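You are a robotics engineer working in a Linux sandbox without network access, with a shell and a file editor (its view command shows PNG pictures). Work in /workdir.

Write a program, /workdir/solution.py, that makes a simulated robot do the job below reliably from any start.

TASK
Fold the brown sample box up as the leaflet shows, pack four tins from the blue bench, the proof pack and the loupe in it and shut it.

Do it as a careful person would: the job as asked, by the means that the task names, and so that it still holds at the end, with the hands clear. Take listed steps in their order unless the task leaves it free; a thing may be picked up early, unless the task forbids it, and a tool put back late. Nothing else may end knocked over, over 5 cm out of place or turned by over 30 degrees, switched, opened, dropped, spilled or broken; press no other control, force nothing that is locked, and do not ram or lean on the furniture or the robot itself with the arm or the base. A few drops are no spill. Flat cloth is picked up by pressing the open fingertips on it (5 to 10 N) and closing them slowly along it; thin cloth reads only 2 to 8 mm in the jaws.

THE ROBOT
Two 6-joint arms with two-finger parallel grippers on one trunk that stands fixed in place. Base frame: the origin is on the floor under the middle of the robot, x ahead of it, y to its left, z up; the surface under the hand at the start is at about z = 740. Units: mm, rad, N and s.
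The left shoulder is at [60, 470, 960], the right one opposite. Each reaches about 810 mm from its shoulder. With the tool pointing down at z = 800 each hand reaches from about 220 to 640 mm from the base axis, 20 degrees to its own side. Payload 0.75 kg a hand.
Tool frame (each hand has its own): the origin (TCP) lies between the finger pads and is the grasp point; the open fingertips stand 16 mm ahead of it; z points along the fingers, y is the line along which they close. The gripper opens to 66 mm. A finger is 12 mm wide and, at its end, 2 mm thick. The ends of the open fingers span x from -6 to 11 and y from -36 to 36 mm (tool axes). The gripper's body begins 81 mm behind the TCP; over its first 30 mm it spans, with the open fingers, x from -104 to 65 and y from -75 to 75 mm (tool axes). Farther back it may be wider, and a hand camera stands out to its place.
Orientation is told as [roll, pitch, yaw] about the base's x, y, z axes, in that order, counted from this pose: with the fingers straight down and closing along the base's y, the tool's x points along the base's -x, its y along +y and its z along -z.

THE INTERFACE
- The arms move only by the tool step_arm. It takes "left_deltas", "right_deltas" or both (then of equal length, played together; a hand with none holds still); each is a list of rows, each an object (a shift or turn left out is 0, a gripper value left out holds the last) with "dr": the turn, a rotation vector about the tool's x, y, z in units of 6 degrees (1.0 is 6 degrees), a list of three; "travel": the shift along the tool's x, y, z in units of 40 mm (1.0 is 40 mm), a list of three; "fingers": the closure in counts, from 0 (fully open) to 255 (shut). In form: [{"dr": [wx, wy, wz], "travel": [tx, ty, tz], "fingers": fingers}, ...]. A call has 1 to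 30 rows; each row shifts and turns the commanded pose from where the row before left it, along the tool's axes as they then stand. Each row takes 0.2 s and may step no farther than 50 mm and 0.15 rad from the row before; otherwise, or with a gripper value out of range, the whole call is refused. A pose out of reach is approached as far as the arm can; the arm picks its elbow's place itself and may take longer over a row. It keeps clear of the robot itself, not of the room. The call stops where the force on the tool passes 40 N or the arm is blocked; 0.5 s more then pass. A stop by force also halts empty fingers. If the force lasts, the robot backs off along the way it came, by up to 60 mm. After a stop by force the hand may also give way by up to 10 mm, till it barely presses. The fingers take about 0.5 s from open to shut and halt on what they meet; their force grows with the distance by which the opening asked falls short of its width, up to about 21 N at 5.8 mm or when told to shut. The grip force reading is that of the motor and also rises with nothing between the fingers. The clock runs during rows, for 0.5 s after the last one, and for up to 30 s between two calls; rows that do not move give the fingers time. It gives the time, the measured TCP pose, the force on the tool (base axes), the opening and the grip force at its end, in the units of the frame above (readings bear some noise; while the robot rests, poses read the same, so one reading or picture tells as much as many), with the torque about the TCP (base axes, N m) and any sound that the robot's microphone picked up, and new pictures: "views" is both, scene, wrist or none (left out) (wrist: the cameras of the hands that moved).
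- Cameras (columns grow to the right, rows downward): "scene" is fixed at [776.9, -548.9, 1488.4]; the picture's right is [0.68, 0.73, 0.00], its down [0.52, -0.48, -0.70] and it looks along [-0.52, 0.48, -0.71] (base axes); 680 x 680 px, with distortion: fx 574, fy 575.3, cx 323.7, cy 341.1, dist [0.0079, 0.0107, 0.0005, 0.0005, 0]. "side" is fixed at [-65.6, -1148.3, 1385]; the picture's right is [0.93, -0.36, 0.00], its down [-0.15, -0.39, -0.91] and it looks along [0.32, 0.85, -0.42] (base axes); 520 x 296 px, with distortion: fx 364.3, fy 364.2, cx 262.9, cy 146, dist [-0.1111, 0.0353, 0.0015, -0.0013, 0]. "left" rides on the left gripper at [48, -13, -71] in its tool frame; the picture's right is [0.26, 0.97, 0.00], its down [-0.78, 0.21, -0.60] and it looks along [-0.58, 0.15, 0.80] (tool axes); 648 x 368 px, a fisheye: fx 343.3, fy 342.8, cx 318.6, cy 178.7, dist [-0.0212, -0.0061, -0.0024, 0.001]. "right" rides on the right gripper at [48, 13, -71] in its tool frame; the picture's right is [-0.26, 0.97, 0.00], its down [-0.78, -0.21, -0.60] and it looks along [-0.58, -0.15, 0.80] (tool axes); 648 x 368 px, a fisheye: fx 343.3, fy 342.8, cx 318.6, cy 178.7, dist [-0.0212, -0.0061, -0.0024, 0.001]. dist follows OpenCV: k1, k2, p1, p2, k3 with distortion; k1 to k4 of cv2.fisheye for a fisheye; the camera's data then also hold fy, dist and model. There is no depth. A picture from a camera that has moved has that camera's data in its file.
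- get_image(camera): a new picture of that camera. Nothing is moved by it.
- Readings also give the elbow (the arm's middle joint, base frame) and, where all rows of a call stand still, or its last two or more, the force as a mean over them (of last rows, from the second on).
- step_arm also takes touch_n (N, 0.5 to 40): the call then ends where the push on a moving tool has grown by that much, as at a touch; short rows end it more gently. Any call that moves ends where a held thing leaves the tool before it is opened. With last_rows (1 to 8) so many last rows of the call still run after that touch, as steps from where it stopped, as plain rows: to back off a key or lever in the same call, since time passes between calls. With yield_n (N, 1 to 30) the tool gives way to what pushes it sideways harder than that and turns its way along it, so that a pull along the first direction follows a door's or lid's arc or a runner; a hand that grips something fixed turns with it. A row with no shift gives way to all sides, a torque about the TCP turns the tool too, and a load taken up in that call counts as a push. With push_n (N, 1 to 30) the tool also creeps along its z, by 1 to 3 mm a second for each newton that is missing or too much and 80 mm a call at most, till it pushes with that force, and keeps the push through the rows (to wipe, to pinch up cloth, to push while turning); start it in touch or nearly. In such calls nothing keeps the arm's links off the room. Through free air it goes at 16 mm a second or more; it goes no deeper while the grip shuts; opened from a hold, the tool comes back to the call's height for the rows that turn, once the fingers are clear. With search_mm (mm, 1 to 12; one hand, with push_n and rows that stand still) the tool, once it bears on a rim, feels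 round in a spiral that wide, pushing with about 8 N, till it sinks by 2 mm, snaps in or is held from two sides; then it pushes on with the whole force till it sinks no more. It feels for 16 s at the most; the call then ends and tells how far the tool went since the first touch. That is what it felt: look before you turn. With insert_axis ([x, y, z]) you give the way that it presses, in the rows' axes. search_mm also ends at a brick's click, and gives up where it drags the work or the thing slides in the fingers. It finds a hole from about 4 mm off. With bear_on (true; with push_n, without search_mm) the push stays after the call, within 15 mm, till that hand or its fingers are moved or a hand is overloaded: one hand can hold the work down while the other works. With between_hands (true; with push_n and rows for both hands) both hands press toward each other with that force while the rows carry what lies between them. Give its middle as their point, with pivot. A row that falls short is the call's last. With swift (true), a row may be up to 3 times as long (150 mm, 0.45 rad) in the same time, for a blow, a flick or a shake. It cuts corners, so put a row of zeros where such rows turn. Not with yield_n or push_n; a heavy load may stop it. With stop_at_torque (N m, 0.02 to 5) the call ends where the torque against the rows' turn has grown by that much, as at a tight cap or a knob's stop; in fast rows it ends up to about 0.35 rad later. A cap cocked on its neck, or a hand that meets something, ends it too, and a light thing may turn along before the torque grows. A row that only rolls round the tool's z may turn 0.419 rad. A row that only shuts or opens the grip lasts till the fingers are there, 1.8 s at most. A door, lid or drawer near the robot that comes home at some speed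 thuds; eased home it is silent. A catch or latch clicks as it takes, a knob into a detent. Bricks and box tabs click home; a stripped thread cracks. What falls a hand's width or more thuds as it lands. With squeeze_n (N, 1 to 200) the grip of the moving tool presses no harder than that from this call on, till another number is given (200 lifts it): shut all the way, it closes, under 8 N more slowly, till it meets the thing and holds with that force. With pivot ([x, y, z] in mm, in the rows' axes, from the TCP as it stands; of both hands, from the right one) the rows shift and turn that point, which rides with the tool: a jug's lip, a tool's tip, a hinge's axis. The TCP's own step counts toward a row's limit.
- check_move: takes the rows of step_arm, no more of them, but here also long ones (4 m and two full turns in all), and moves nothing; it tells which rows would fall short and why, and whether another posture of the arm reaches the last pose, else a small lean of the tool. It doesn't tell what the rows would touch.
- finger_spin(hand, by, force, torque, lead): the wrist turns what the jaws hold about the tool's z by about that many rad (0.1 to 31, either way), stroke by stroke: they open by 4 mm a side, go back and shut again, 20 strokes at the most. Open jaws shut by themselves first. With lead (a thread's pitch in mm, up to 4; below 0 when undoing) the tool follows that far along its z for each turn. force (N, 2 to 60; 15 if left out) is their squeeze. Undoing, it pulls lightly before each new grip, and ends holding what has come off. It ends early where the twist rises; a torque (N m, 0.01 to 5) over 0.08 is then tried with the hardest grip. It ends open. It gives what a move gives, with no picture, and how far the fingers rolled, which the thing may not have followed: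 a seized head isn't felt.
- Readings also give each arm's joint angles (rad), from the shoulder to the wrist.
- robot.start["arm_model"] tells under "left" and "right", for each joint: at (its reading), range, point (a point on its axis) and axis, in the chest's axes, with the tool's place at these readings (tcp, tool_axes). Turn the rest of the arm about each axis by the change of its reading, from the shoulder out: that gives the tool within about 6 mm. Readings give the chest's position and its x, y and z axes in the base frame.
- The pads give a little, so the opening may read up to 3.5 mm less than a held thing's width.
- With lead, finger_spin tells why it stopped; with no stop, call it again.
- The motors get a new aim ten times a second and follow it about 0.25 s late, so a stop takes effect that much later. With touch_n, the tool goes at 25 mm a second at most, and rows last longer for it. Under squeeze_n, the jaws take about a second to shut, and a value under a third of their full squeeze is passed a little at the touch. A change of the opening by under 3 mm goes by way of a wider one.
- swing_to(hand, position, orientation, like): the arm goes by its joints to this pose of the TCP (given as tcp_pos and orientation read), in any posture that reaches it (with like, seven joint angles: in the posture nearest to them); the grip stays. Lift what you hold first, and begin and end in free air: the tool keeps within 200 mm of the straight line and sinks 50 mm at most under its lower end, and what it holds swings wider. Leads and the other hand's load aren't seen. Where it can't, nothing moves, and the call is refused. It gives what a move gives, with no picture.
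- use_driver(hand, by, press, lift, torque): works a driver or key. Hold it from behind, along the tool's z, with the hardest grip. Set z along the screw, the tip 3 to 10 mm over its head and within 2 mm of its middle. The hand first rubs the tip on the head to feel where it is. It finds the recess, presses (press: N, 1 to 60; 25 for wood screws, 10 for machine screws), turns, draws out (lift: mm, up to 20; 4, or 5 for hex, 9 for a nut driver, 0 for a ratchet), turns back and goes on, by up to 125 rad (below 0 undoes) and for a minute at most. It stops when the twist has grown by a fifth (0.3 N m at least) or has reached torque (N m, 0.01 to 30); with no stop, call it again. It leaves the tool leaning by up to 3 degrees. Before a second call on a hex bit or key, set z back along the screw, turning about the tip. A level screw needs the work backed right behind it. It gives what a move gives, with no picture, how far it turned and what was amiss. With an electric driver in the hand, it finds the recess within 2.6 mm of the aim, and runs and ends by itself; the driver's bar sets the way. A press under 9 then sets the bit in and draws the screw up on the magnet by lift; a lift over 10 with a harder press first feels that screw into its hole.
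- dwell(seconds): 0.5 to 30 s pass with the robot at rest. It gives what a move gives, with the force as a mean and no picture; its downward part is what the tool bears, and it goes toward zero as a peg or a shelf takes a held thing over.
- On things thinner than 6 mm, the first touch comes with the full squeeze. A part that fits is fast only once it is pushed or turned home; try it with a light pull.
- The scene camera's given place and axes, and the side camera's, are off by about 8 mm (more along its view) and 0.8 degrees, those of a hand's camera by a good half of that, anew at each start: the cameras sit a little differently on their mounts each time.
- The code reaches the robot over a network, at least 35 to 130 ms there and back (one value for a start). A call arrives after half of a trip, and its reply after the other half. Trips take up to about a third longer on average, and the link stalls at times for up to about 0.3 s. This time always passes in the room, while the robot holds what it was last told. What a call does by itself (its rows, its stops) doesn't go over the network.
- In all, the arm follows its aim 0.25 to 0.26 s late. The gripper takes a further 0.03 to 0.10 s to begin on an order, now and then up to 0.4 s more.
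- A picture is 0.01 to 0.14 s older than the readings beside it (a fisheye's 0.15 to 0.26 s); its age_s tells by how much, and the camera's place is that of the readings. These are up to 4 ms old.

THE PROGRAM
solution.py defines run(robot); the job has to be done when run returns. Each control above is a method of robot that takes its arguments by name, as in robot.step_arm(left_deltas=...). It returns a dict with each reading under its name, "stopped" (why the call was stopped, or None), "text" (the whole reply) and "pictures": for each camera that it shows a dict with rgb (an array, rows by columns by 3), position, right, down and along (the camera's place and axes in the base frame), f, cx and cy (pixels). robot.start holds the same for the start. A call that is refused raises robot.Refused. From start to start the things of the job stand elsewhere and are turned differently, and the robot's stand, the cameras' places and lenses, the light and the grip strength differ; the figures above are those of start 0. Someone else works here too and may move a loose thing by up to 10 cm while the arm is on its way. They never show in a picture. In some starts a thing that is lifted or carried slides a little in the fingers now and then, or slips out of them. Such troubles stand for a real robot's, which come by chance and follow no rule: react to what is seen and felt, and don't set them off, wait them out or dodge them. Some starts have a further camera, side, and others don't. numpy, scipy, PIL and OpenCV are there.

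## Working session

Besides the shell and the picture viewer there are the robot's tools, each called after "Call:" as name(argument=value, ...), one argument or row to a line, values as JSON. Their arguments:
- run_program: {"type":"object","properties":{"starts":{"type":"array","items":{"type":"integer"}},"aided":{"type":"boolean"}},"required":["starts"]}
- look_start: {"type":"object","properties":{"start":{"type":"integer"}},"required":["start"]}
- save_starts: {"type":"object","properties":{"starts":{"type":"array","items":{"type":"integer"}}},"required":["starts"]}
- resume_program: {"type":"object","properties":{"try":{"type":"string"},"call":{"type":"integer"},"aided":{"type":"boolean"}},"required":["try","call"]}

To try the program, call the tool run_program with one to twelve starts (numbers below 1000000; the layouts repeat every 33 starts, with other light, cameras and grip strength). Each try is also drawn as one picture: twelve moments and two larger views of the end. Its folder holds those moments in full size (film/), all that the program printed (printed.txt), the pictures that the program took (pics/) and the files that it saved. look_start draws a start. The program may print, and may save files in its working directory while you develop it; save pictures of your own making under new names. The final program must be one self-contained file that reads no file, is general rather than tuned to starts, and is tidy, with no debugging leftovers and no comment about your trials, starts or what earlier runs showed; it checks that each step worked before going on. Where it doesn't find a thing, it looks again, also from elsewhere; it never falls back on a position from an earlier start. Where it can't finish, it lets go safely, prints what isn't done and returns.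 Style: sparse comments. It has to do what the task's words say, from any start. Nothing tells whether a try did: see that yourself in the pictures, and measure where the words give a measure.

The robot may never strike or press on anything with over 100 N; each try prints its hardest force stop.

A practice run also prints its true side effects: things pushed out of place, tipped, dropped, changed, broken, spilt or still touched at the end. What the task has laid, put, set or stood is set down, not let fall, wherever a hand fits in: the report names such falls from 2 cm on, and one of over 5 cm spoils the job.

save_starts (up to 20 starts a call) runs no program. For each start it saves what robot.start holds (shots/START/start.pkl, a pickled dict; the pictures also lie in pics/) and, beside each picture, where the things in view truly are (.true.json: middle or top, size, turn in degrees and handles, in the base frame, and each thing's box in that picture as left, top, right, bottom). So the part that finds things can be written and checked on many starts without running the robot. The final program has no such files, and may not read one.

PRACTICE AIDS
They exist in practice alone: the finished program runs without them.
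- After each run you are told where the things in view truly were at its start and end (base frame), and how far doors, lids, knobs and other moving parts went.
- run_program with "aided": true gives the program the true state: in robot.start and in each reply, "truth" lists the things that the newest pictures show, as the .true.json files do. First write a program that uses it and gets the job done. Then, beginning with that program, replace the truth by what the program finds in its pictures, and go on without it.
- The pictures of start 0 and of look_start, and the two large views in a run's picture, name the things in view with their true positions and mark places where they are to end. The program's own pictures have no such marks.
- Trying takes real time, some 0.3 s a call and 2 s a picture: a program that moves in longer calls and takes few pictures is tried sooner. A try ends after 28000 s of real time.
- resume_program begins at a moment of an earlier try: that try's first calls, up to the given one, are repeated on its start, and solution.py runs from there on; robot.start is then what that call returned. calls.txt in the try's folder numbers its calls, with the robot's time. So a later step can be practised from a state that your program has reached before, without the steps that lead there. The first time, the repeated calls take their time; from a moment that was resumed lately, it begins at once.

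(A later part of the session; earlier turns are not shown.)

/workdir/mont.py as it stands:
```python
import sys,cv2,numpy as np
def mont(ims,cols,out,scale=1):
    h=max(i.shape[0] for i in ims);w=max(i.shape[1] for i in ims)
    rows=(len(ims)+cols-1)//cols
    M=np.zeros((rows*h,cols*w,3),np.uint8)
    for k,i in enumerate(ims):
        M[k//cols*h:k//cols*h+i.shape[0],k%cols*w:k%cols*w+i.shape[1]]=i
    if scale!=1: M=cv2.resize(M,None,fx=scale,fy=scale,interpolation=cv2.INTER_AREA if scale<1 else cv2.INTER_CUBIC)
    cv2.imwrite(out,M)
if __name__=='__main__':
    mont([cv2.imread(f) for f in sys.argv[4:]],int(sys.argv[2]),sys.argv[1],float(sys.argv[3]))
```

View /workdir/view/a.png

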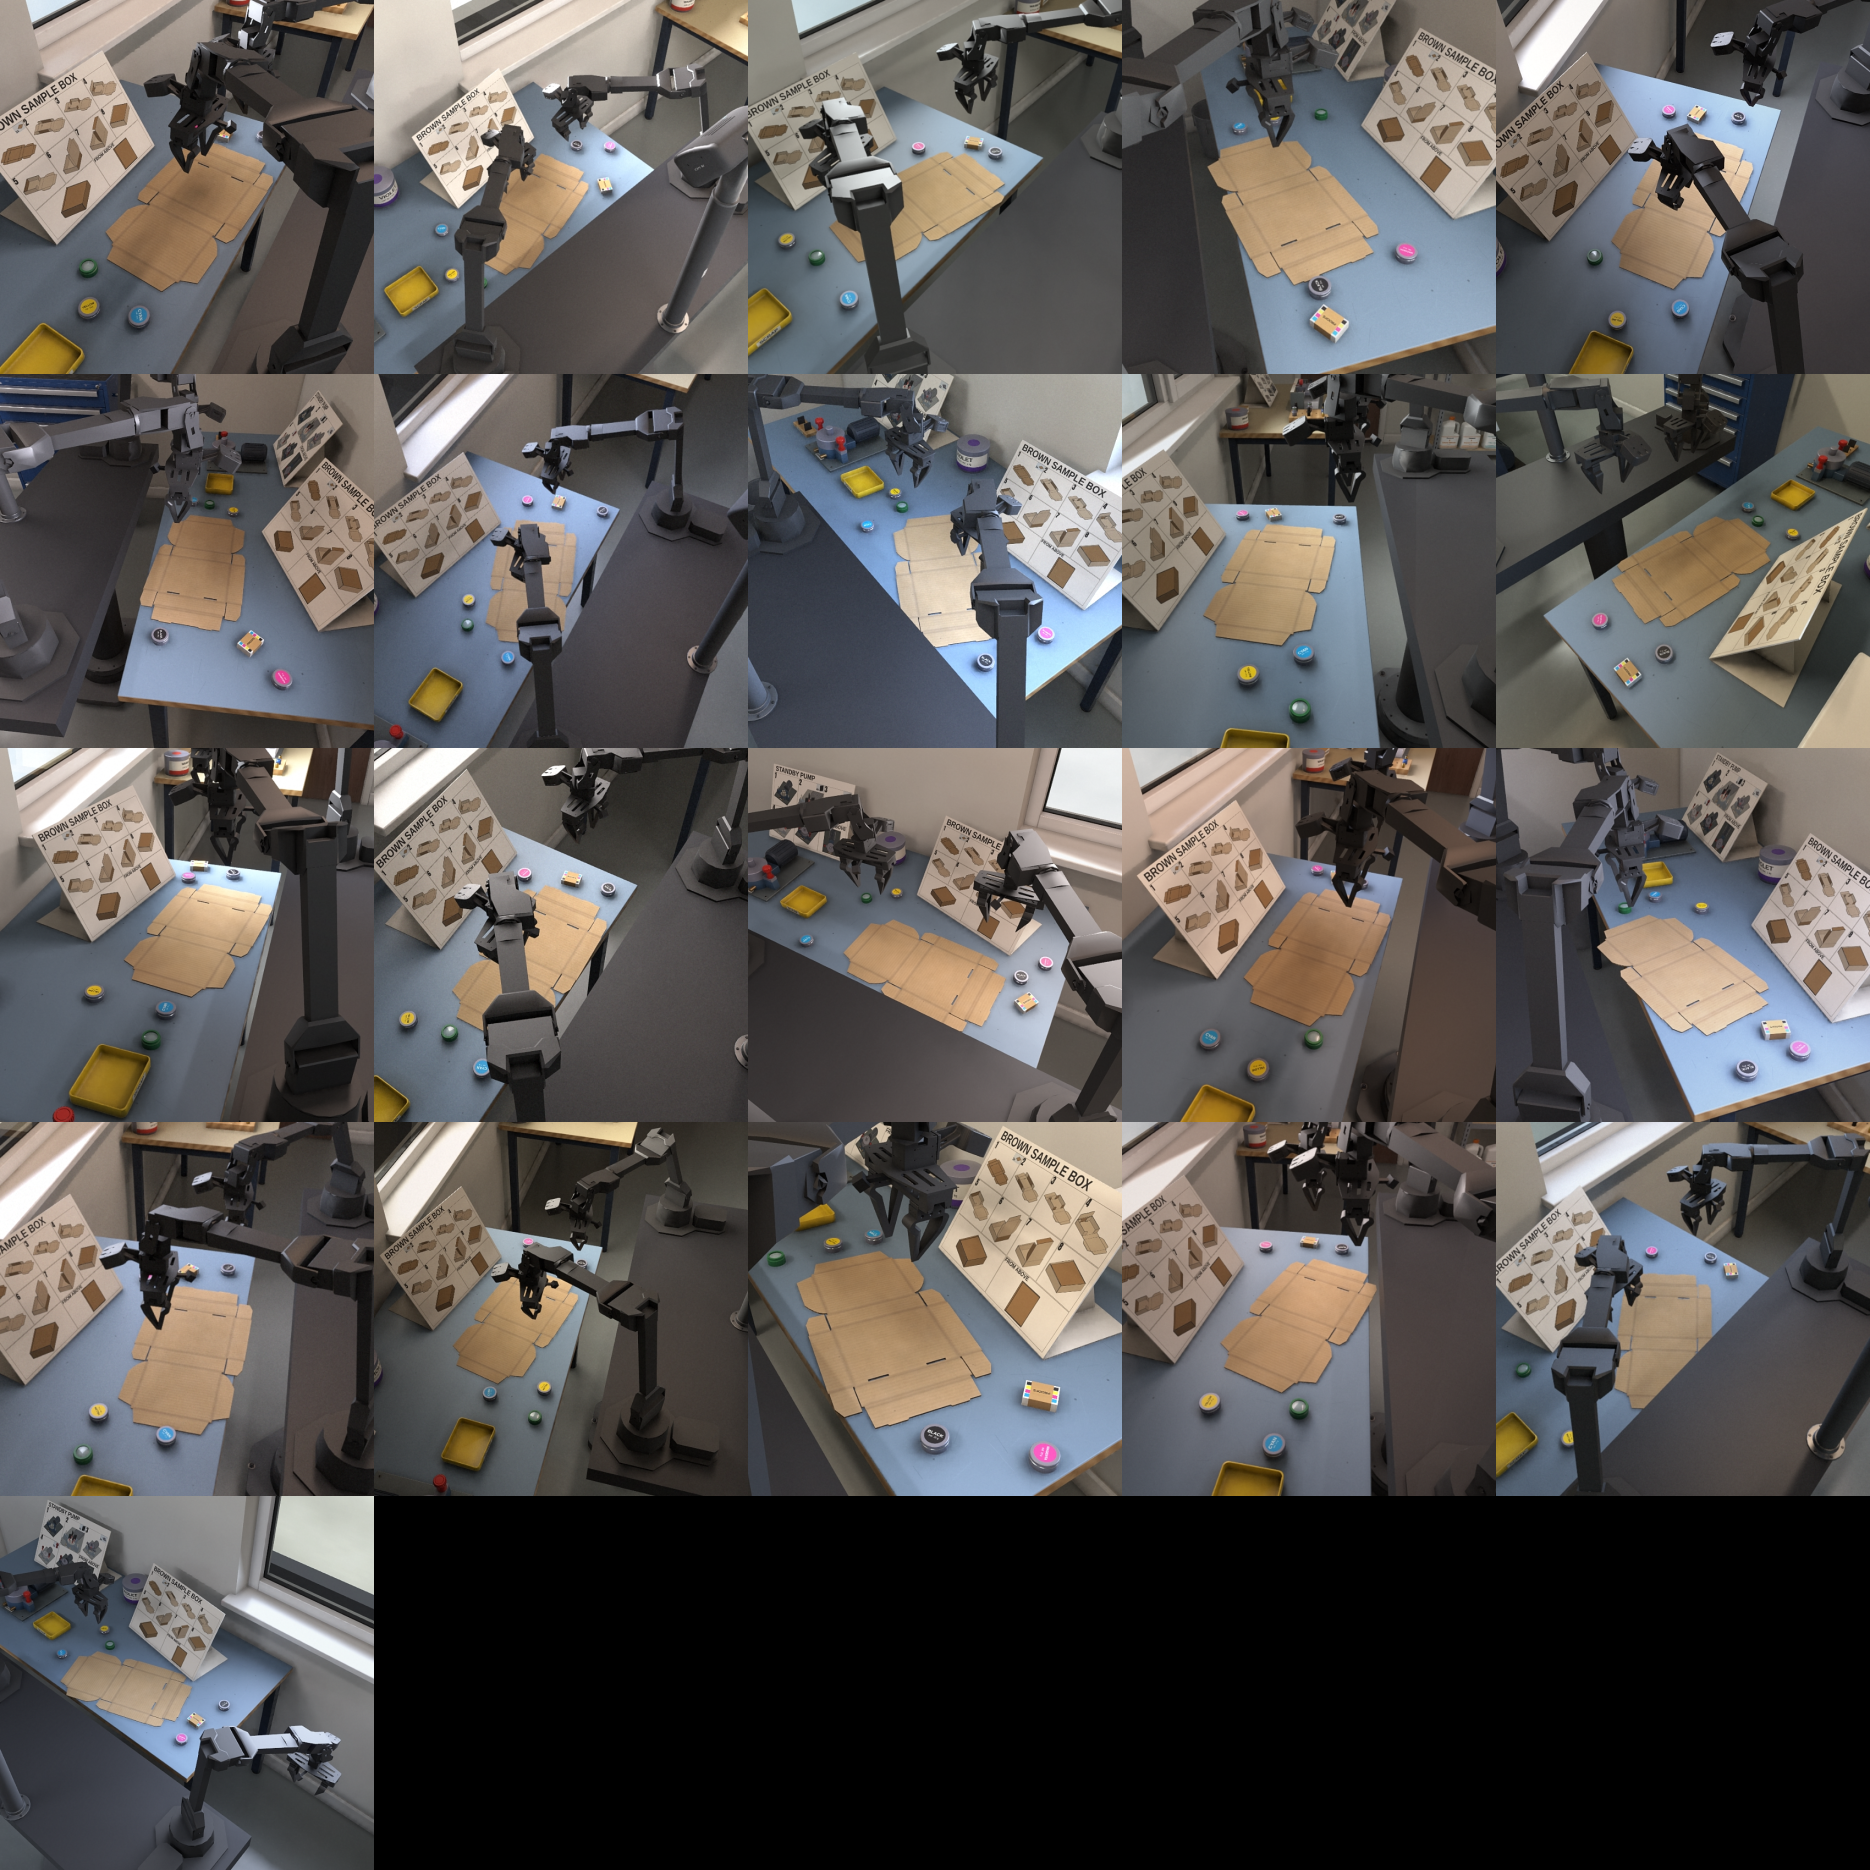

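```bash
cd /workdir; cat > util.py <<'E'
import numpy as np,cv2,json,glob,pickle
def load(s): return pickle.load(open(f'shots/{s}/start.pkl','rb'))
def truth(s):
    T={}
    for f in glob.glob(f'shots/{s}/pics/*.true.json'):
        for t in json.load(open(f))['things']:
            T[(t['name'],tuple(t.get('centre',t.get('top'))))]=t
    return list(T.values())
def project(p,P):
    P=np.asarray(P,float)-p['position']
    x=P@np.asarray(p['right']);y=P@np.asarray(p['down']);z=P@np.asarray(p['along'])
    k=p['dist']
    if p['model']=='fisheye':
        r=np.hypot(x,y)+1e-9;t=np.arctan2(r,z);t2=t*t
        s=t*(1+t2*(k[0]+t2*(k[1]+t2*(k[2]+t2*k[3]))))/r
        a,b=x*s,y*s
    else:
        z=np.maximum(z,1e-3);x=x/z;y=y/z;r2=x*x+y*y
        s=1+r2*(k[0]+r2*(k[1]+r2*k[4]))
        a=x*s+2*k[2]*x*y+k[3]*(r2+2*x*x);b=y*s+k[2]*(r2+2*y*y)+2*k[3]*x*y
    return np.stack([p['f']*a+p['cx'],p['fy']*b+p['cy']],-1)
E
python3 - <<'E'
from util import *
im=cv2.imread('shots/29/pics/000_scene.png')
src=np.float32([[455,5],[690,105],[540,425],[340,235]])
im2=cv2.resize(im[0:440,330:680],None,fx=3.5,fy=3.5,interpolation=cv2.INTER_CUBIC)
cv2.imwrite('view/a.png',im2)
# part geometry in box frame
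acc={}
for s in range(33):
    T=truth(s);b=[t for t in T if t['name']=='brown sample box'][0]
    c=np.array(b['centre'][:2])
    far=[t for t in T if t['name'] in('brown sample box lid flap','brown sample box lid')]
    if not far: continue
    f=max(far,key=lambda t:len(t['name']));d=np.array(f['centre'][:2])-c;a=np.arctan2(d[1],d[0])-np.pi/2
    R=np.array([[np.cos(a),np.sin(a)],[-np.sin(a),np.cos(a)]])
    for t in T:
        if 'pivot' in t:
            acc.setdefault(t['name'],[]).append(np.r_[R@(np.array(t['pivot'][:2])-c),R@(np.array(t['centre'][:2])-c),R@(np.array(t.get('handles',[t['centre']])[0][:2])-c)])
for k,v in acc.items(): print(k,np.mean(v,0).round(1))
s=29;d=load(s);T=truth(s);b=[t for t in T if t['name']=='brown sample box'][0]
a=np.radians(b['yaw']);c=np.array(b['centre'])
u,v=np.meshgrid(np.arange(-200,200,.4),np.arange(380,-230,-.4))
P=np.stack([c[0]+u*np.cos(a)-v*np.sin(a),c[1]+u*np.sin(a)+v*np.cos(a),u*0+743],-1)
m=project(d['pictures']['scene'],P).astype(np.float32)
cv2.imwrite('view/b.png',cv2.remap(d['pictures']['scene']['rgb'][...,::-1],m,None,cv2.INTER_CUBIC))
E
```

```text
brown sample box back wall [-1.000e-01  8.150e+01 -0.000e+00  1.042e+02 -0.000e+00  1.042e+02]
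brown sample box left back ear [-119.7   77.9 -119.   103.5 -109.9  122.5]
brown sample box lid [ -0.  126.5  -0.  203.2  -0.  203.2]
brown sample box left lid wing [ -92.1  203.3 -109.3  206.1 -121.   216.2]
brown sample box left side [-9.640e+01  0.000e+00 -1.192e+02 -1.000e-01 -1.192e+02 -1.000e-01]
brown sample box lid flap [ 0.000e+00  2.797e+02  0.000e+00  2.978e+02 -1.000e-01  3.086e+02]
brown sample box right lid wing [ 92.  203.2 109.1 206.2 121.  216.2]
brown sample box right back ear [119.6  78.3 118.8 103.8 114.6 122.8]
brown sample box inner wall [ 1.000e-01 -1.334e+02 -2.000e-01 -1.557e+02 -0.000e+00 -1.700e+02]
brown sample box wall top [-1.000e-01 -1.269e+02 -1.000e-01 -1.303e+02 -1.000e-01 -1.303e+02]
brown sample box right front ear [ 119.7  -78.3  118.9 -106.6  114.7 -129.2]
brown sample box front wall [-0.000e+00 -8.170e+01  1.000e-01 -1.043e+02  1.000e-01 -1.043e+02]
brown sample box left front ear [-119.6  -78.2 -118.9 -106.8 -109.7 -129. ]
brown sample box right side [ 9.590e+01  1.000e-01  1.191e+02 -3.000e-01  1.191e+02 -3.000e-01]
```

View /workdir/view/a.png

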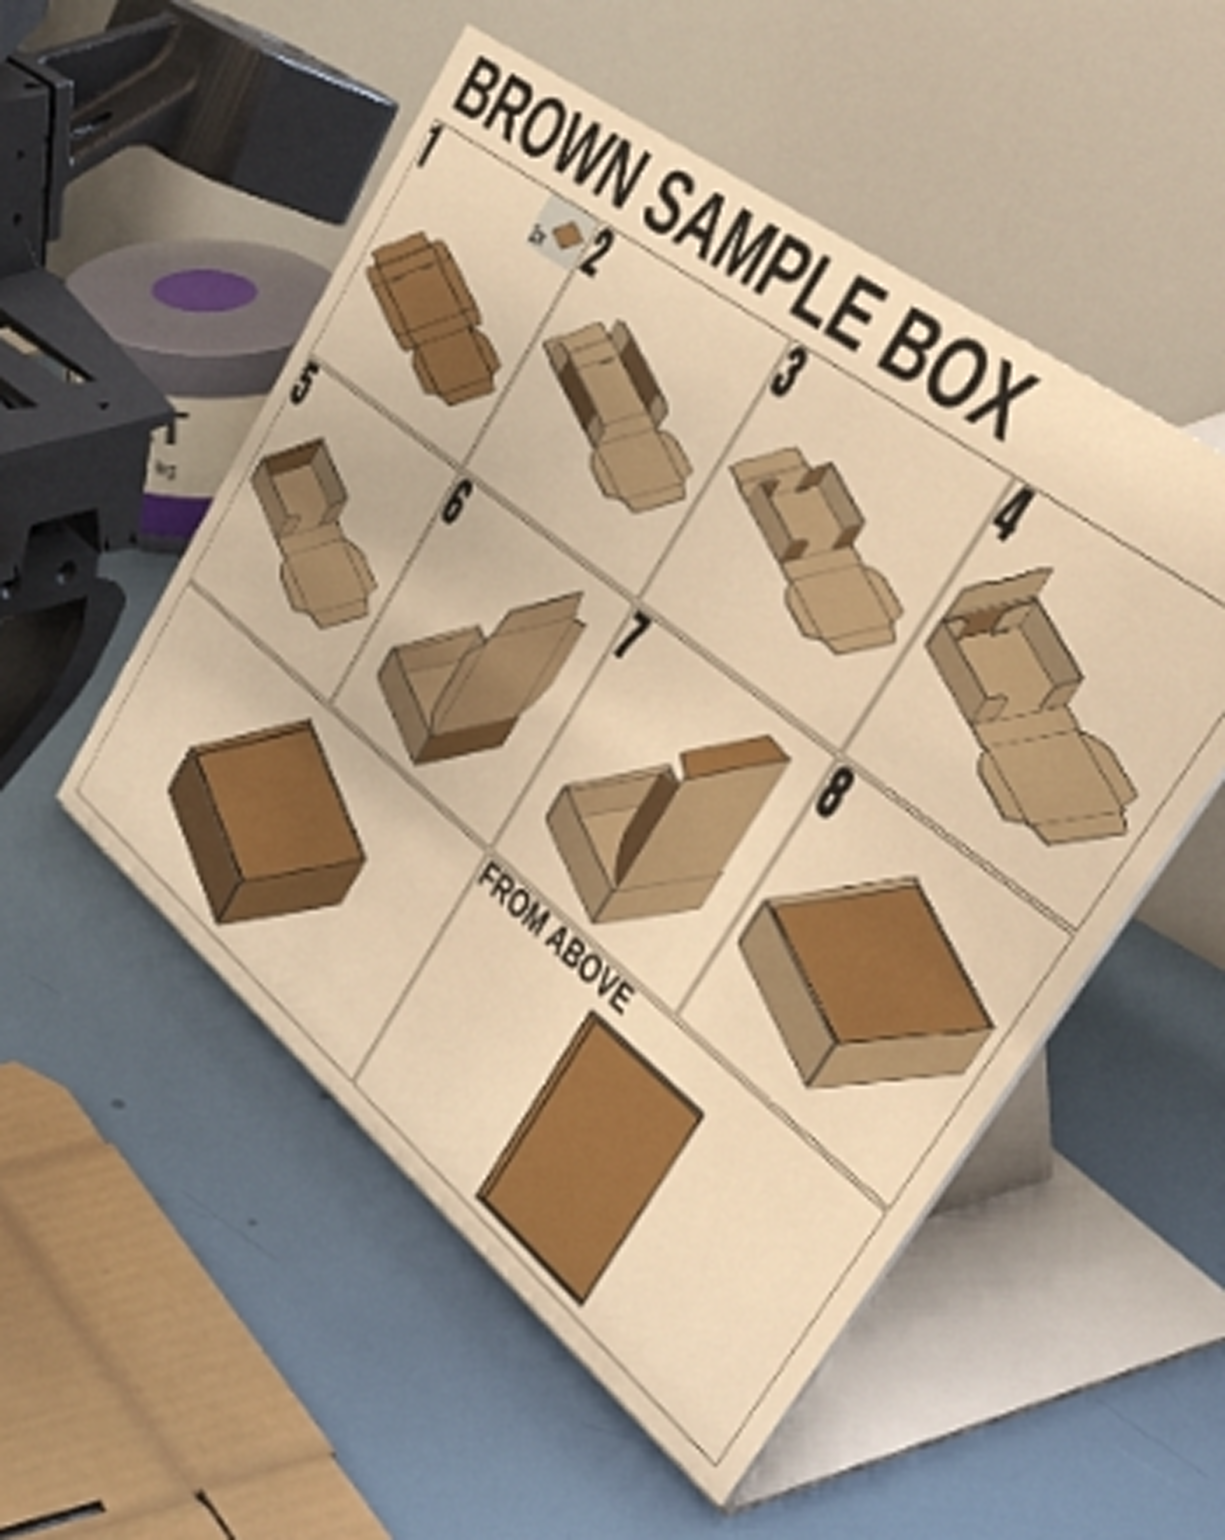

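View /workdir/view/b.png

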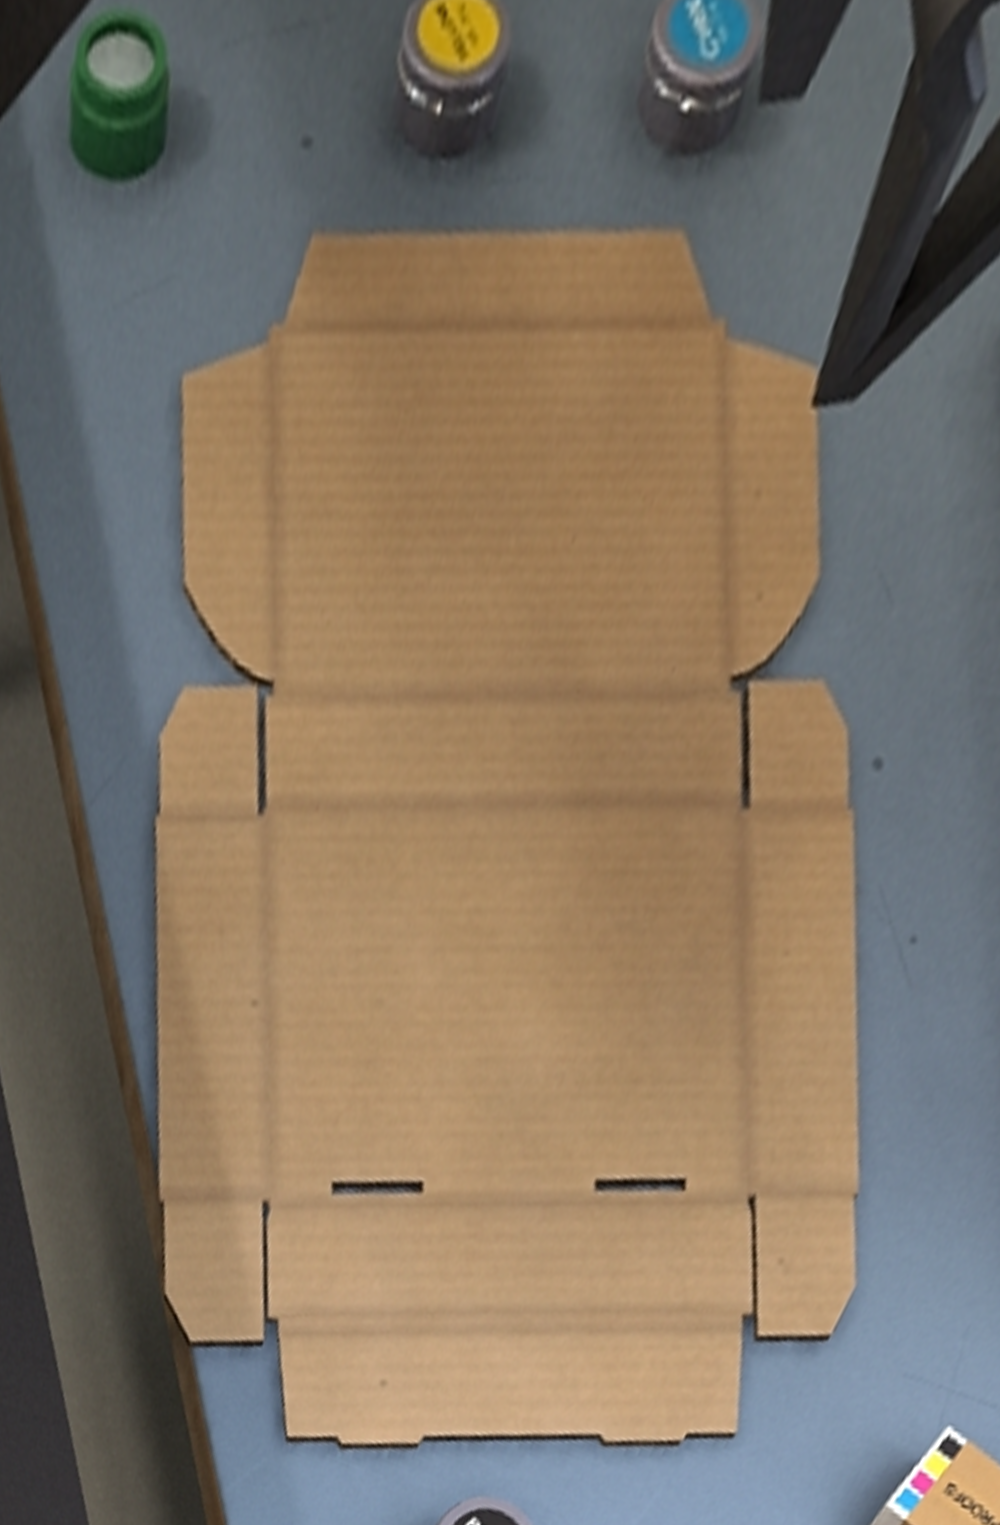

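```bash
cd /workdir; pip list 2>/dev/null | head -40
cat > solution.py <<'E'
import numpy as np, pickle
from scipy.spatial.transform import Rotation as Rot
R0=np.diag([-1.,1,-1])
def rpy(o): return Rot.from_euler('xyz',o).as_matrix()@R0
class Bot:
    def __init__(s,robot):
        s.r=robot; s.last=robot.start; s.log=[]
        s.cmd={h:s.pose(h) for h in('left','right')}
    def pose(s,h): return np.array(s.last[h+'_tcp_pos']),rpy(s.last[h+'_orientation'])
    def go(s,h,p,R,f=None,step=30,hold=0,show=False,**kw):
        p0,Ra=s.cmd[h];p=np.array(p,float)
        w=Rot.from_matrix(Ra.T@R).as_rotvec()
        n=int(max(1,np.ceil(np.linalg.norm(p-p0)/step),np.ceil(np.linalg.norm(w)/.14)))
        rows=[]
        for i in range(n):
            Ri=Ra@Rot.from_rotvec(w*i/n).as_matrix()
            row=dict(dr=(w/n/np.radians(6)).tolist(),travel=(Ri.T@(p-p0)/n/40).tolist())
            if f is not None: row['fingers']=f
            rows.append(row)
        rows+=[dict(travel=[0,0,0])]*hold
        s.last=s.r.step_arm(**{h+'_deltas':rows},**kw)
        s.cmd[h]=(p,R)
        q,Q=s.pose(h)
        print(h,'t',s.last['time_s'],'n',n,'err',(q-p).round(1),np.degrees(Rot.from_matrix(Q@R.T).as_rotvec()).round(1),'F',s.last[h+'_ft_force'],s.last['stopped'],s.last[h+'_opening'])
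        if show: print(s.last['text'])
        s.log.append((h,p,R,s.last))
def run(robot):
    b=Bot(robot)
    p,R=b.cmd['right']
    for i in range(2): b.go('right',p,R)
    b.go('right',[400,-200,950],R0,views='wrist')
    for i in range(2): b.go('right',[400,-200,950],R0)
    for i in range(1,7): b.go('right',[400,-200,950-i*2],R0)
    for i in range(1,7): b.go('right',[400,-200,938+i*2],R0)
    b.go('left',[300,300,1000],R0)
    b.go('right',[280,-100,900],R0,views='wrist')
    b.go('right',[350,-250,900],rpy([0,0,1.57]),views='wrist')
    b.go('right',[350,-250,850],rpy([0,0,1.57]),f=255,hold=2,views='wrist')
    b.go('right',[400,-310,790],rpy([0,0,1.57]),views='wrist')
    b.go('right',[400,-310,745],rpy([0,0,1.57]),step=3,touch_n=4,views='both',show=True)
    b.go('right',[400,-310,745],rpy([0,0,1.57]))
    b.go('right',[400,-310,845],rpy([0,0,1.57]))
    print(robot.check_move(right_deltas=[dict(travel=[-15,0,0])]))
    pickle.dump(b.log,open('log.pkl','wb'))
E
```

```text
(no output)
```

Call:
run_program(
  starts=[0],
  aided=true,
)

```text
start 0: the program ran to its end; ended at 29 s after 26 calls; force stops 0; side effects: none; picture: runs/003_start0/film.png
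truly, at the start (base frame, mm): brown sample box middle [365.0, -95.0, 741.0], turned -15.0 degrees; tin middle [272.0, -375.0, 749.0], turned -65.0 degrees; brown sample box inside top [365.0, -93.0, 743.0], turned -15.0 degrees; tin middle [366.0, 284.0, 749.0], turned -168.0 degrees; tin middle [504.0, 264.0, 749.0], turned -177.0 degrees; tin middle [528.0, -269.0, 749.0], turned 114.0 degrees; proof pack middle [374.0, -395.0, 749.0], turned -131.0 degrees; loupe middle [298.0, 236.0, 749.0], turned -70.0 degrees; brown sample box back wall middle [392.0, 6.0, 741.0], turned to -0.0 degrees (shut 90.0, open 0.0); brown sample box left back ear middle [278.0, 37.0, 741.0], turned to 0.0 degrees (shut 90.0, open 0.0); brown sample box lid middle [419.0, 101.0, 741.0], turned to 0.0 degrees (shut 90.0, open 0.0); brown sample box left lid wing middle [314.0, 133.0, 741.0], turned to 0.0 degrees (shut 90.0, open 0.0); brown sample box left side middle [250.0, -63.0, 741.0], turned to 0.0 degrees (shut 90.0, open 0.0); brown sample box lid flap middle [444.0, 192.0, 741.0], turned to 0.0 degrees (shut 90.0, open 0.0); brown sample box right lid wing middle [525.0, 75.0, 741.0], turned to 0.0 degrees (shut 90.0, open 0.0); brown sample box right back ear middle [507.0, -27.0, 741.0], turned to 0.0 degrees (shut 90.0, open 0.0)
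truly, at the end (base frame, mm): brown sample box middle [365.0, -95.0, 741.0], turned -15.0 degrees; tin middle [272.0, -375.0, 749.0], turned -65.0 degrees; brown sample box inside top [365.0, -93.0, 743.0], turned -15.0 degrees; tin middle [366.0, 284.0, 749.0], turned -168.0 degrees; tin middle [504.0, 264.0, 749.0], turned -177.0 degrees; tin middle [528.0, -269.0, 749.0], turned 114.0 degrees; proof pack middle [374.0, -395.0, 749.0], turned -131.0 degrees; loupe middle [298.0, 236.0, 749.0], turned -70.0 degrees; brown sample box right front ear middle [451.0, -229.0, 741.0], turned to -0.0 degrees (shut 90.0, open 0.0); brown sample box inner wall middle [323.0, -245.0, 741.0], turned to 0.0 degrees (shut 90.0, open 0.0); brown sample box wall top middle [330.0, -220.0, 741.0], turned to -0.0 degrees (shut 90.0, open 0.0); brown sample box front wall middle [337.0, -195.0, 741.0], turned to -0.0 degrees (shut 90.0, open 0.0); brown sample box right side middle [479.0, -127.0, 741.0], turned to 0.0 degrees (shut 90.0, open 0.0); brown sample box left front ear middle [221.0, -166.0, 741.0], turned to -0.0 degrees (shut 90.0, open 0.0); brown sample box left lid wing middle [314.0, 133.0, 741.0], turned to 0.0 degrees (shut 90.0, open 0.0); brown sample box left side middle [250.0, -63.0, 741.0], turned to 0.0 degrees (shut 90.0, open 0.0)
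truly, parts that move: brown sample box back wall turns from 90 (shut) to 0 (open) degrees: -0 at the start, -0 to -0 on the way, -0 at the end; brown sample box left back ear turns from 90 (shut) to 0 (open) degrees: 0 at the start, 0 to 0 on the way, 0 at the end; brown sample box lid turns from 90 (shut) to 0 (open) degrees: 0 at the start, 0 to 0 on the way, 0 at the end; brown sample box left lid wing turns from 90 (shut) to 0 (open) degrees: 0 at the start, 0 to 0 on the way, 0 at the end; brown sample box left side turns from 90 (shut) to 0 (open) degrees: 0 at the start, 0 to 0 on the way, 0 at the end; brown sample box lid flap turns from 90 (shut) to 0 (open) degrees: 0 at the start, 0 to 0 on the way, 0 at the end; brown sample box right lid wing turns from 90 (shut) to 0 (open) degrees: 0 at the start, 0 to 0 on the way, 0 at the end; brown sample box right back ear turns from 90 (shut) to 0 (open) degrees: 0 at the start, 0 to 0 on the way, 0 at the end
59.0]}, {'name': 'brown sample box inside', 'top': [365.0, -93.0, 743.0], 'size': [166.0, 126.0], 'yaw': -15.0}, {'name': 'tin', 'centre': [366.0, 284.0, 749.0], 'size': [43.0, 43.0, 19.0], 'yaw': -168.0, 'tilt': 0, 'foot_top_z': [740.0, 759.0]}, {'name': 'tin', 'centre': [504.0, 264.0, 749.0], 'size': [43.0, 43.0, 19.0], 'yaw': -177.0, 'tilt': 0, 'foot_top_z': [740.0, 759.0]}, {'name': 'tin', 'centre': [528.0, -269.0, 749.0], 'size': [43.0, 43.0, 19.0], 'yaw': 114.0, 'tilt': 0, 'foot_top_z': [740.0, 759.0]}, {'name': 'proof pack', 'centre': [374.0, -395.0, 749.0], 'size': [55.0, 40.0, 18.0], 'yaw': -131.0, 'tilt': 0, 'foot_top_z': [740.0, 758.0]}, {'name': 'loupe', 'centre': [298.0, 236.0, 749.0], 'size': [40.0, 40.0, 19.0], 'yaw': -70.0, 'tilt': 0, 'foot_top_z': [740.0, 759.0]}, {'name': 'brown sample box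 right front ear', 'centre': [451.0, -229.0, 741.0], 'handles': [[441.0, -250.0, 741.0]], 'moves': 'turns', 'axis': [-0.96, 0.27, 0.0], 'pivot': [459.0, -202.0, 741.0], 'now': -0.0, 'shut_open': [90.0, 0.0]}, {'name': 'brown sample box inner wall', 'centre': [323.0, -245.0, 741.0], 'handles': [[319.0, -258.0, 741.0]], 'moves': 'turns', 'axis': [-0.96, 0.27, 0.0], 'pivot': [329.0, -223.0, 741.0], 'now': 0.0, 'shut_open': [90.0, 0.0]}, {'name': 'brown sample box wall top', 'centre': [330.0, -220.0, 741.0], 'moves': 'turns', 'axis': [-0.96, 0.27, 0.0], 'pivot': [331.0, -217.0, 741.0], 'now': -0.0, 'shut_open': [90.0, 0.0]}, {'name': 'brown sample box front wall', 'centre': [337.0, -195.0, 741.0], 'moves': 'turns', 'axis': [-0.96, 0.27, 0.0], 'pivot': [343.0, -173.0, 741.0], 'now': -0.0, 'shut_open': [90.0, 0.0]}, {'name': 'brown sample box right side', 'centre': [479.0, -127.0, 741.0], 'moves': 'turns', 'axis': [-0.27, -0.96, 0.0], 'pivot': [458.0, -121.0, 741.0], 'now': 0.0, 'shut_open': [90.0, 0.0]}, {'name': 'brown sample box left front ear', 'centre': [221.0, -166.0, 741.0], 'handles': [[224.0, -190.0, 741.0]], 'moves': 'turns', 'axis': [-0.96, 0.27, 0.0], 'pivot': [228.0, -138.0, 741.0], 'now': -0.0, 'shut_open': [90.0, 0.0]}, {'name': 'brown sample box left lid wing', 'centre': [314.0, 133.0, 741.0], 'handles': [[306.0, 146.0, 741.0]], 'moves': 'turns', 'axis': [0.27, 0.96, 0.0], 'pivot': [330.0, 126.0, 741.0], 'now': 0.0, 'shut_open': [90.0, 0.0]}, {'name': 'brown sample box left side', 'centre': [250.0, -63.0, 741.0], 'moves': 'turns', 'axis': [0.27, 0.96, 0.0], 'pivot': [272.0, -69.0, 741.0], 'now': 0.0, 'shut_open': [90.0, 0.0]}], 'pictures': {}}
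```

```bash
cd /workdir; ls runs/003_start0 runs/003_start0/*/; cut -c1-400 runs/003_start0/printed.txt; head -5 runs/003_start0/calls.txt; python3 -c "import matplotlib"; python3 -c "import mujoco"; python3 --version
```

```text
runs/003_start0:
calls.txt
film
film.png
log.pkl
pics
printed.txt
solution.py

runs/003_start0/film/:
00_0s.png
01_5s.png
02_5s.png
03_11s.png
04_11s.png
05_16s.png
06_16s.png
07_22s.png
08_22s.png
09_27s.png
10_27s.png
11_29s.png

runs/003_start0/pics/:
000_left.json
000_left.png
000_right.json
000_right.png
000_scene.json
000_scene.png
000_side.json
000_side.png
003_right.json
003_right.png
022_right.json
022_right.png
023_right.json
023_right.png
024_right.json
024_right.png
026_right.json
026_right.png
027_right.json
027_right.png
027_scene.json
027_scene.png
right t 0.8 n 1 err [ 0.3 -0.3  0. ] [-0.1 -0.1 -0.1] F [-0.4, -1.0, -1.1] None 66.0
right t 1.6 n 1 err [ 0.3 -0.3  0. ] [-0.1 -0.1 -0.1] F [-1.3, -0.6, -1.6] None 66.0
right t 2.9 n 4 err [0.2 0.  4.5] [ 0.  -0.3  0.1] F [-0.2, -1.7, 2.7] None 66.0
right t 3.7 n 1 err [0.9 0.5 4.1] [ 0.2 -0.5  0.1] F [0.9, -0.3, 3.8] None 66.0
right t 4.5 n 1 err [0.8 0.5 3.9] [ 0.2 -0.5  0.1] F [-0.1, -0.2, 3.2] None 66.0
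right t 5.2 n 1 err [1.1 0.9 5.2] [ 0.3 -0.6  0.1] F [0.7, 1.1, 4.4] None 66.0
right t 6.0 n 1 err [1.3 1.  5.9] [ 0.3 -0.7  0.1] F [1.8, 0.7, 5.4] None 66.0
right t 6.7 n 1 err [1.  0.7 6. ] [ 0.2 -0.6  0.1] F [-0.5, 1.2, 4.1] None 66.0
right t 7.5 n 1 err [1.3 0.9 6. ] [ 0.3 -0.7  0.1] F [1.3, 1.0, 3.3] None 66.0
right t 8.2 n 1 err [0.9 0.5 5.9] [ 0.3 -0.7  0.1] F [1.5, 2.1, 4.6] None 66.0
right t 9.0 n 1 err [1.3 0.8 5.8] [ 0.3 -0.7  0.1] F [2.1, 1.3, 5.1] None 66.0
right t 9.8 n 1 err [0.6 0.3 2.7] [ 0.3 -0.6  0.1] F [-1.6, -0.7, 1.9] None 66.0
right t 10.5 n 1 err [ 0.2 -0.1  0.8] [ 0.1 -0.4  0.1] F [-2.2, -1.8, -1.5] None 66.0
right t 11.3 n 1 err [-1.1 -1.  -0.9] [-0.2 -0.   0.1] F [-7.9, -5.8, -3.4] None 66.0
right t 12.0 n 1 err [-1.5 -1.3 -2.5] [-0.3  0.1  0.1] F [-7.1, -5.4, -4.7] None 66.0
right t 12.8 n 1 err [-1.9 -1.7 -3.5] [-0.4  0.3  0.1] F [-6.4, -4.9, -4.9] None 66.0
right t 13.5 n 1 err [-1.6 -1.2 -3.5] [-0.4  0.3  0.1] F [-5.4, -4.2, -4.1] None 66.0
left t 15.9 n 9 err [ 1.1 -0.9 -0.3] [0.  0.2 0. ] F [7.1, -4.6, 2.2] None 66.0
right t 17.6 n 6 err [1.1 0.4 4.4] [ 0.4 -0.6  0.3] F [1.2, 2.4, 4.1] None 66.0
right t 20.6 n 12 err [ 1.   1.8 -3.6] [-0.5  0.5 -0.1] F [8.8, 7.7, -1.7] None 66.0
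right t 22.0 n 2 err [3.8 3.  6.1] [ 0.2 -0.7  0.1] F [1.7, 1.7, 4.9] None 0.0
right t 23.4 n 4 err [-2.9  0.7  2.3] [-0.1  0.2  0.1] F [-8.1, -4.0, 1.9] None 0.0
right t 26.9 n 15 err [ 0.6  1.4 10.9] [ 0.1 -0.1  0.1] F [-2.4, -0.7, -0.6] stopped in row 15 (right hand): the force on the tool changed by as much as was asked; the commanded pose now lies on the row's line, as far along as the tool got 0.0
time_s: 26.9
left_tcp_pos: [300.1, 300.4, 999.0]
left_orientation: [-0.004, 0.002, 0.0]
left_ft_force: [1.1, -0.3, 2.8]
left_torque: [0.24, 0.18, 0.01]
left_opening: 66.0
left_grasp_force: 0.1
left_joint angles: [0.613, -0.19, 0.0, 1.986, 0.003, 1.346, 0.611]
left_elbow: [61.0, 468.7, 1265.8]
right_tcp_pos: [400.6, -308.6, 755.9]
right_orientation: [-0.002, -0.002, 1.572]
right_ft_force: [-2.4, -0.7, -0.6]
right_torque: [0.05, -0.26, 0.06]
right_opening: 0.0
right_grasp_force: 15.1
right_joint angles: [0.442, 0.497, 0.0, 1.997, 0.0, 0.644, -1.131]
right_elbow: [236.9, -386.0, 1195.1]
right joints allow a turn about the tool's z of: [4.189, -1.92]
chest position: [-0.0, 0.1, 960.0]
chest axes: [[1.0, 0.0, 0.0], [0.0, 1.0, 0.0], [0.0, 0.0, 1.0]]
stopped in row 15 (right hand): the force on the tool changed by as much as was asked; the commanded pose now lies on the row's line, as far along as the tool got
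right t 27.8 n 1 err [ 0.3  1.3 10.9] [0.1 0.  0.1] F [-2.7, -0.7, -0.4] None 0.0
right t 29.1 n 4 err [-3.   0.5  0.9] [-0.4  1.1  0.2] F [-0.2, -0.8, -7.0] None 0.0
{'stopped': None, 'text': 'right hand would fall short: row 1 (row 1: joint 2 at its end (1 is at the shoulder); short by 268.0 mm and 0.0 rad; no clear posture reaches the last pose from here)', 'right hand would fall short': 'row 1 (row 1: joint 2 at its end (1 is at the shoulder); short by 268.0 mm and 0.0 rad; no clear posture reaches the last pose from here)', 'truth': [{'name': 'brown sample
1 0.8 s step_arm
2 1.6 s step_arm
3 2.9 s step_arm
4 3.7 s step_arm
5 4.5 s step_arm
Python 3.13.15Traceback (most recent call last):
  File "<string>", line 1, in <module>
    import matplotlib
ModuleNotFoundError: No module named 'matplotlib'
```

View /workdir/runs/003_start0/film.png

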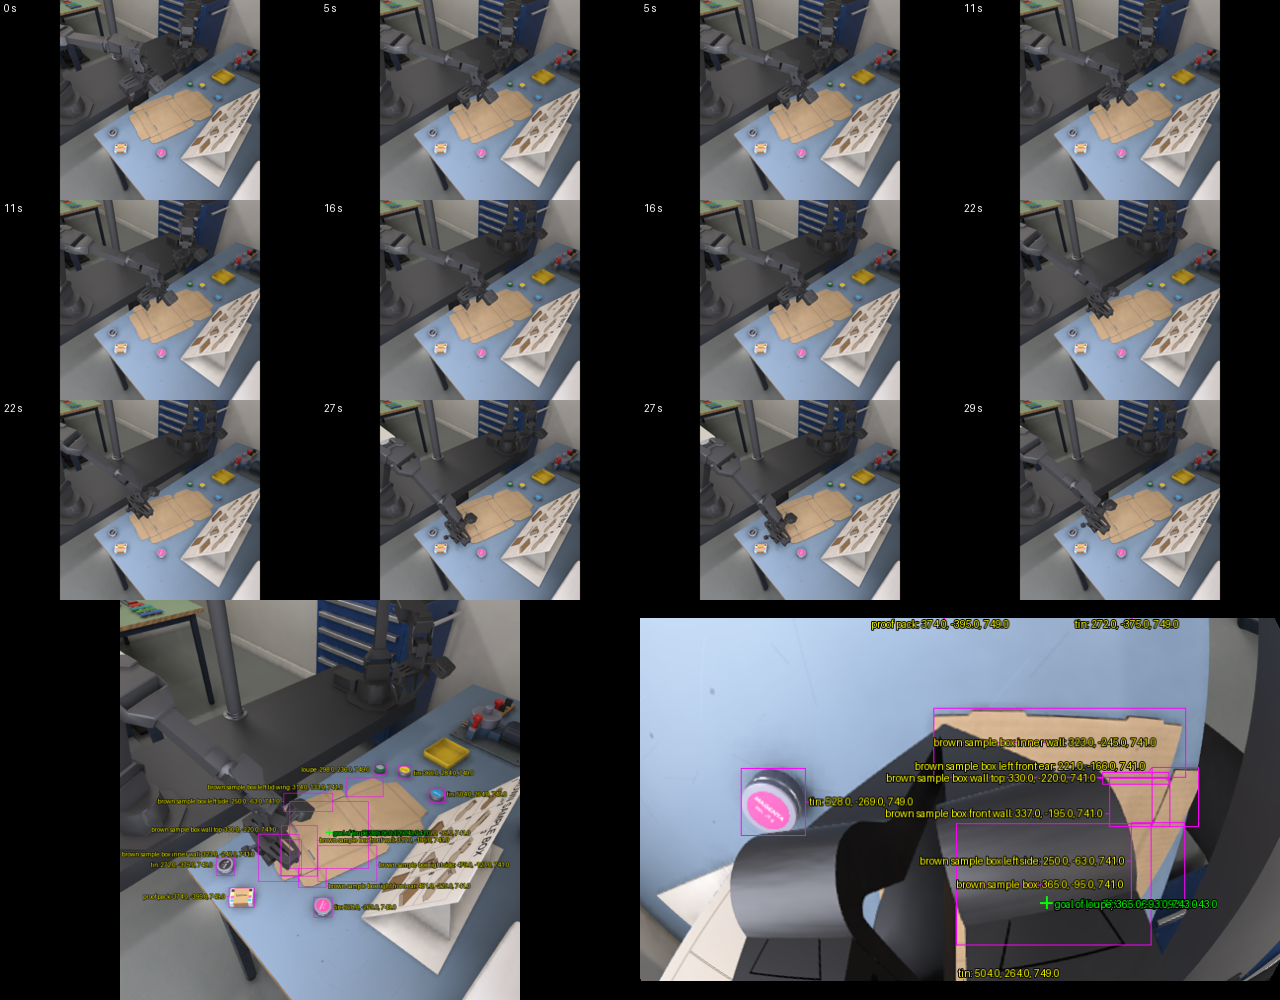

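```bash
cd /workdir; python3 mont.py view/a.png 2 1.3 runs/003_start0/pics/0{03,22,23,24,26,27}_right.png
```

```text
(no output)
```

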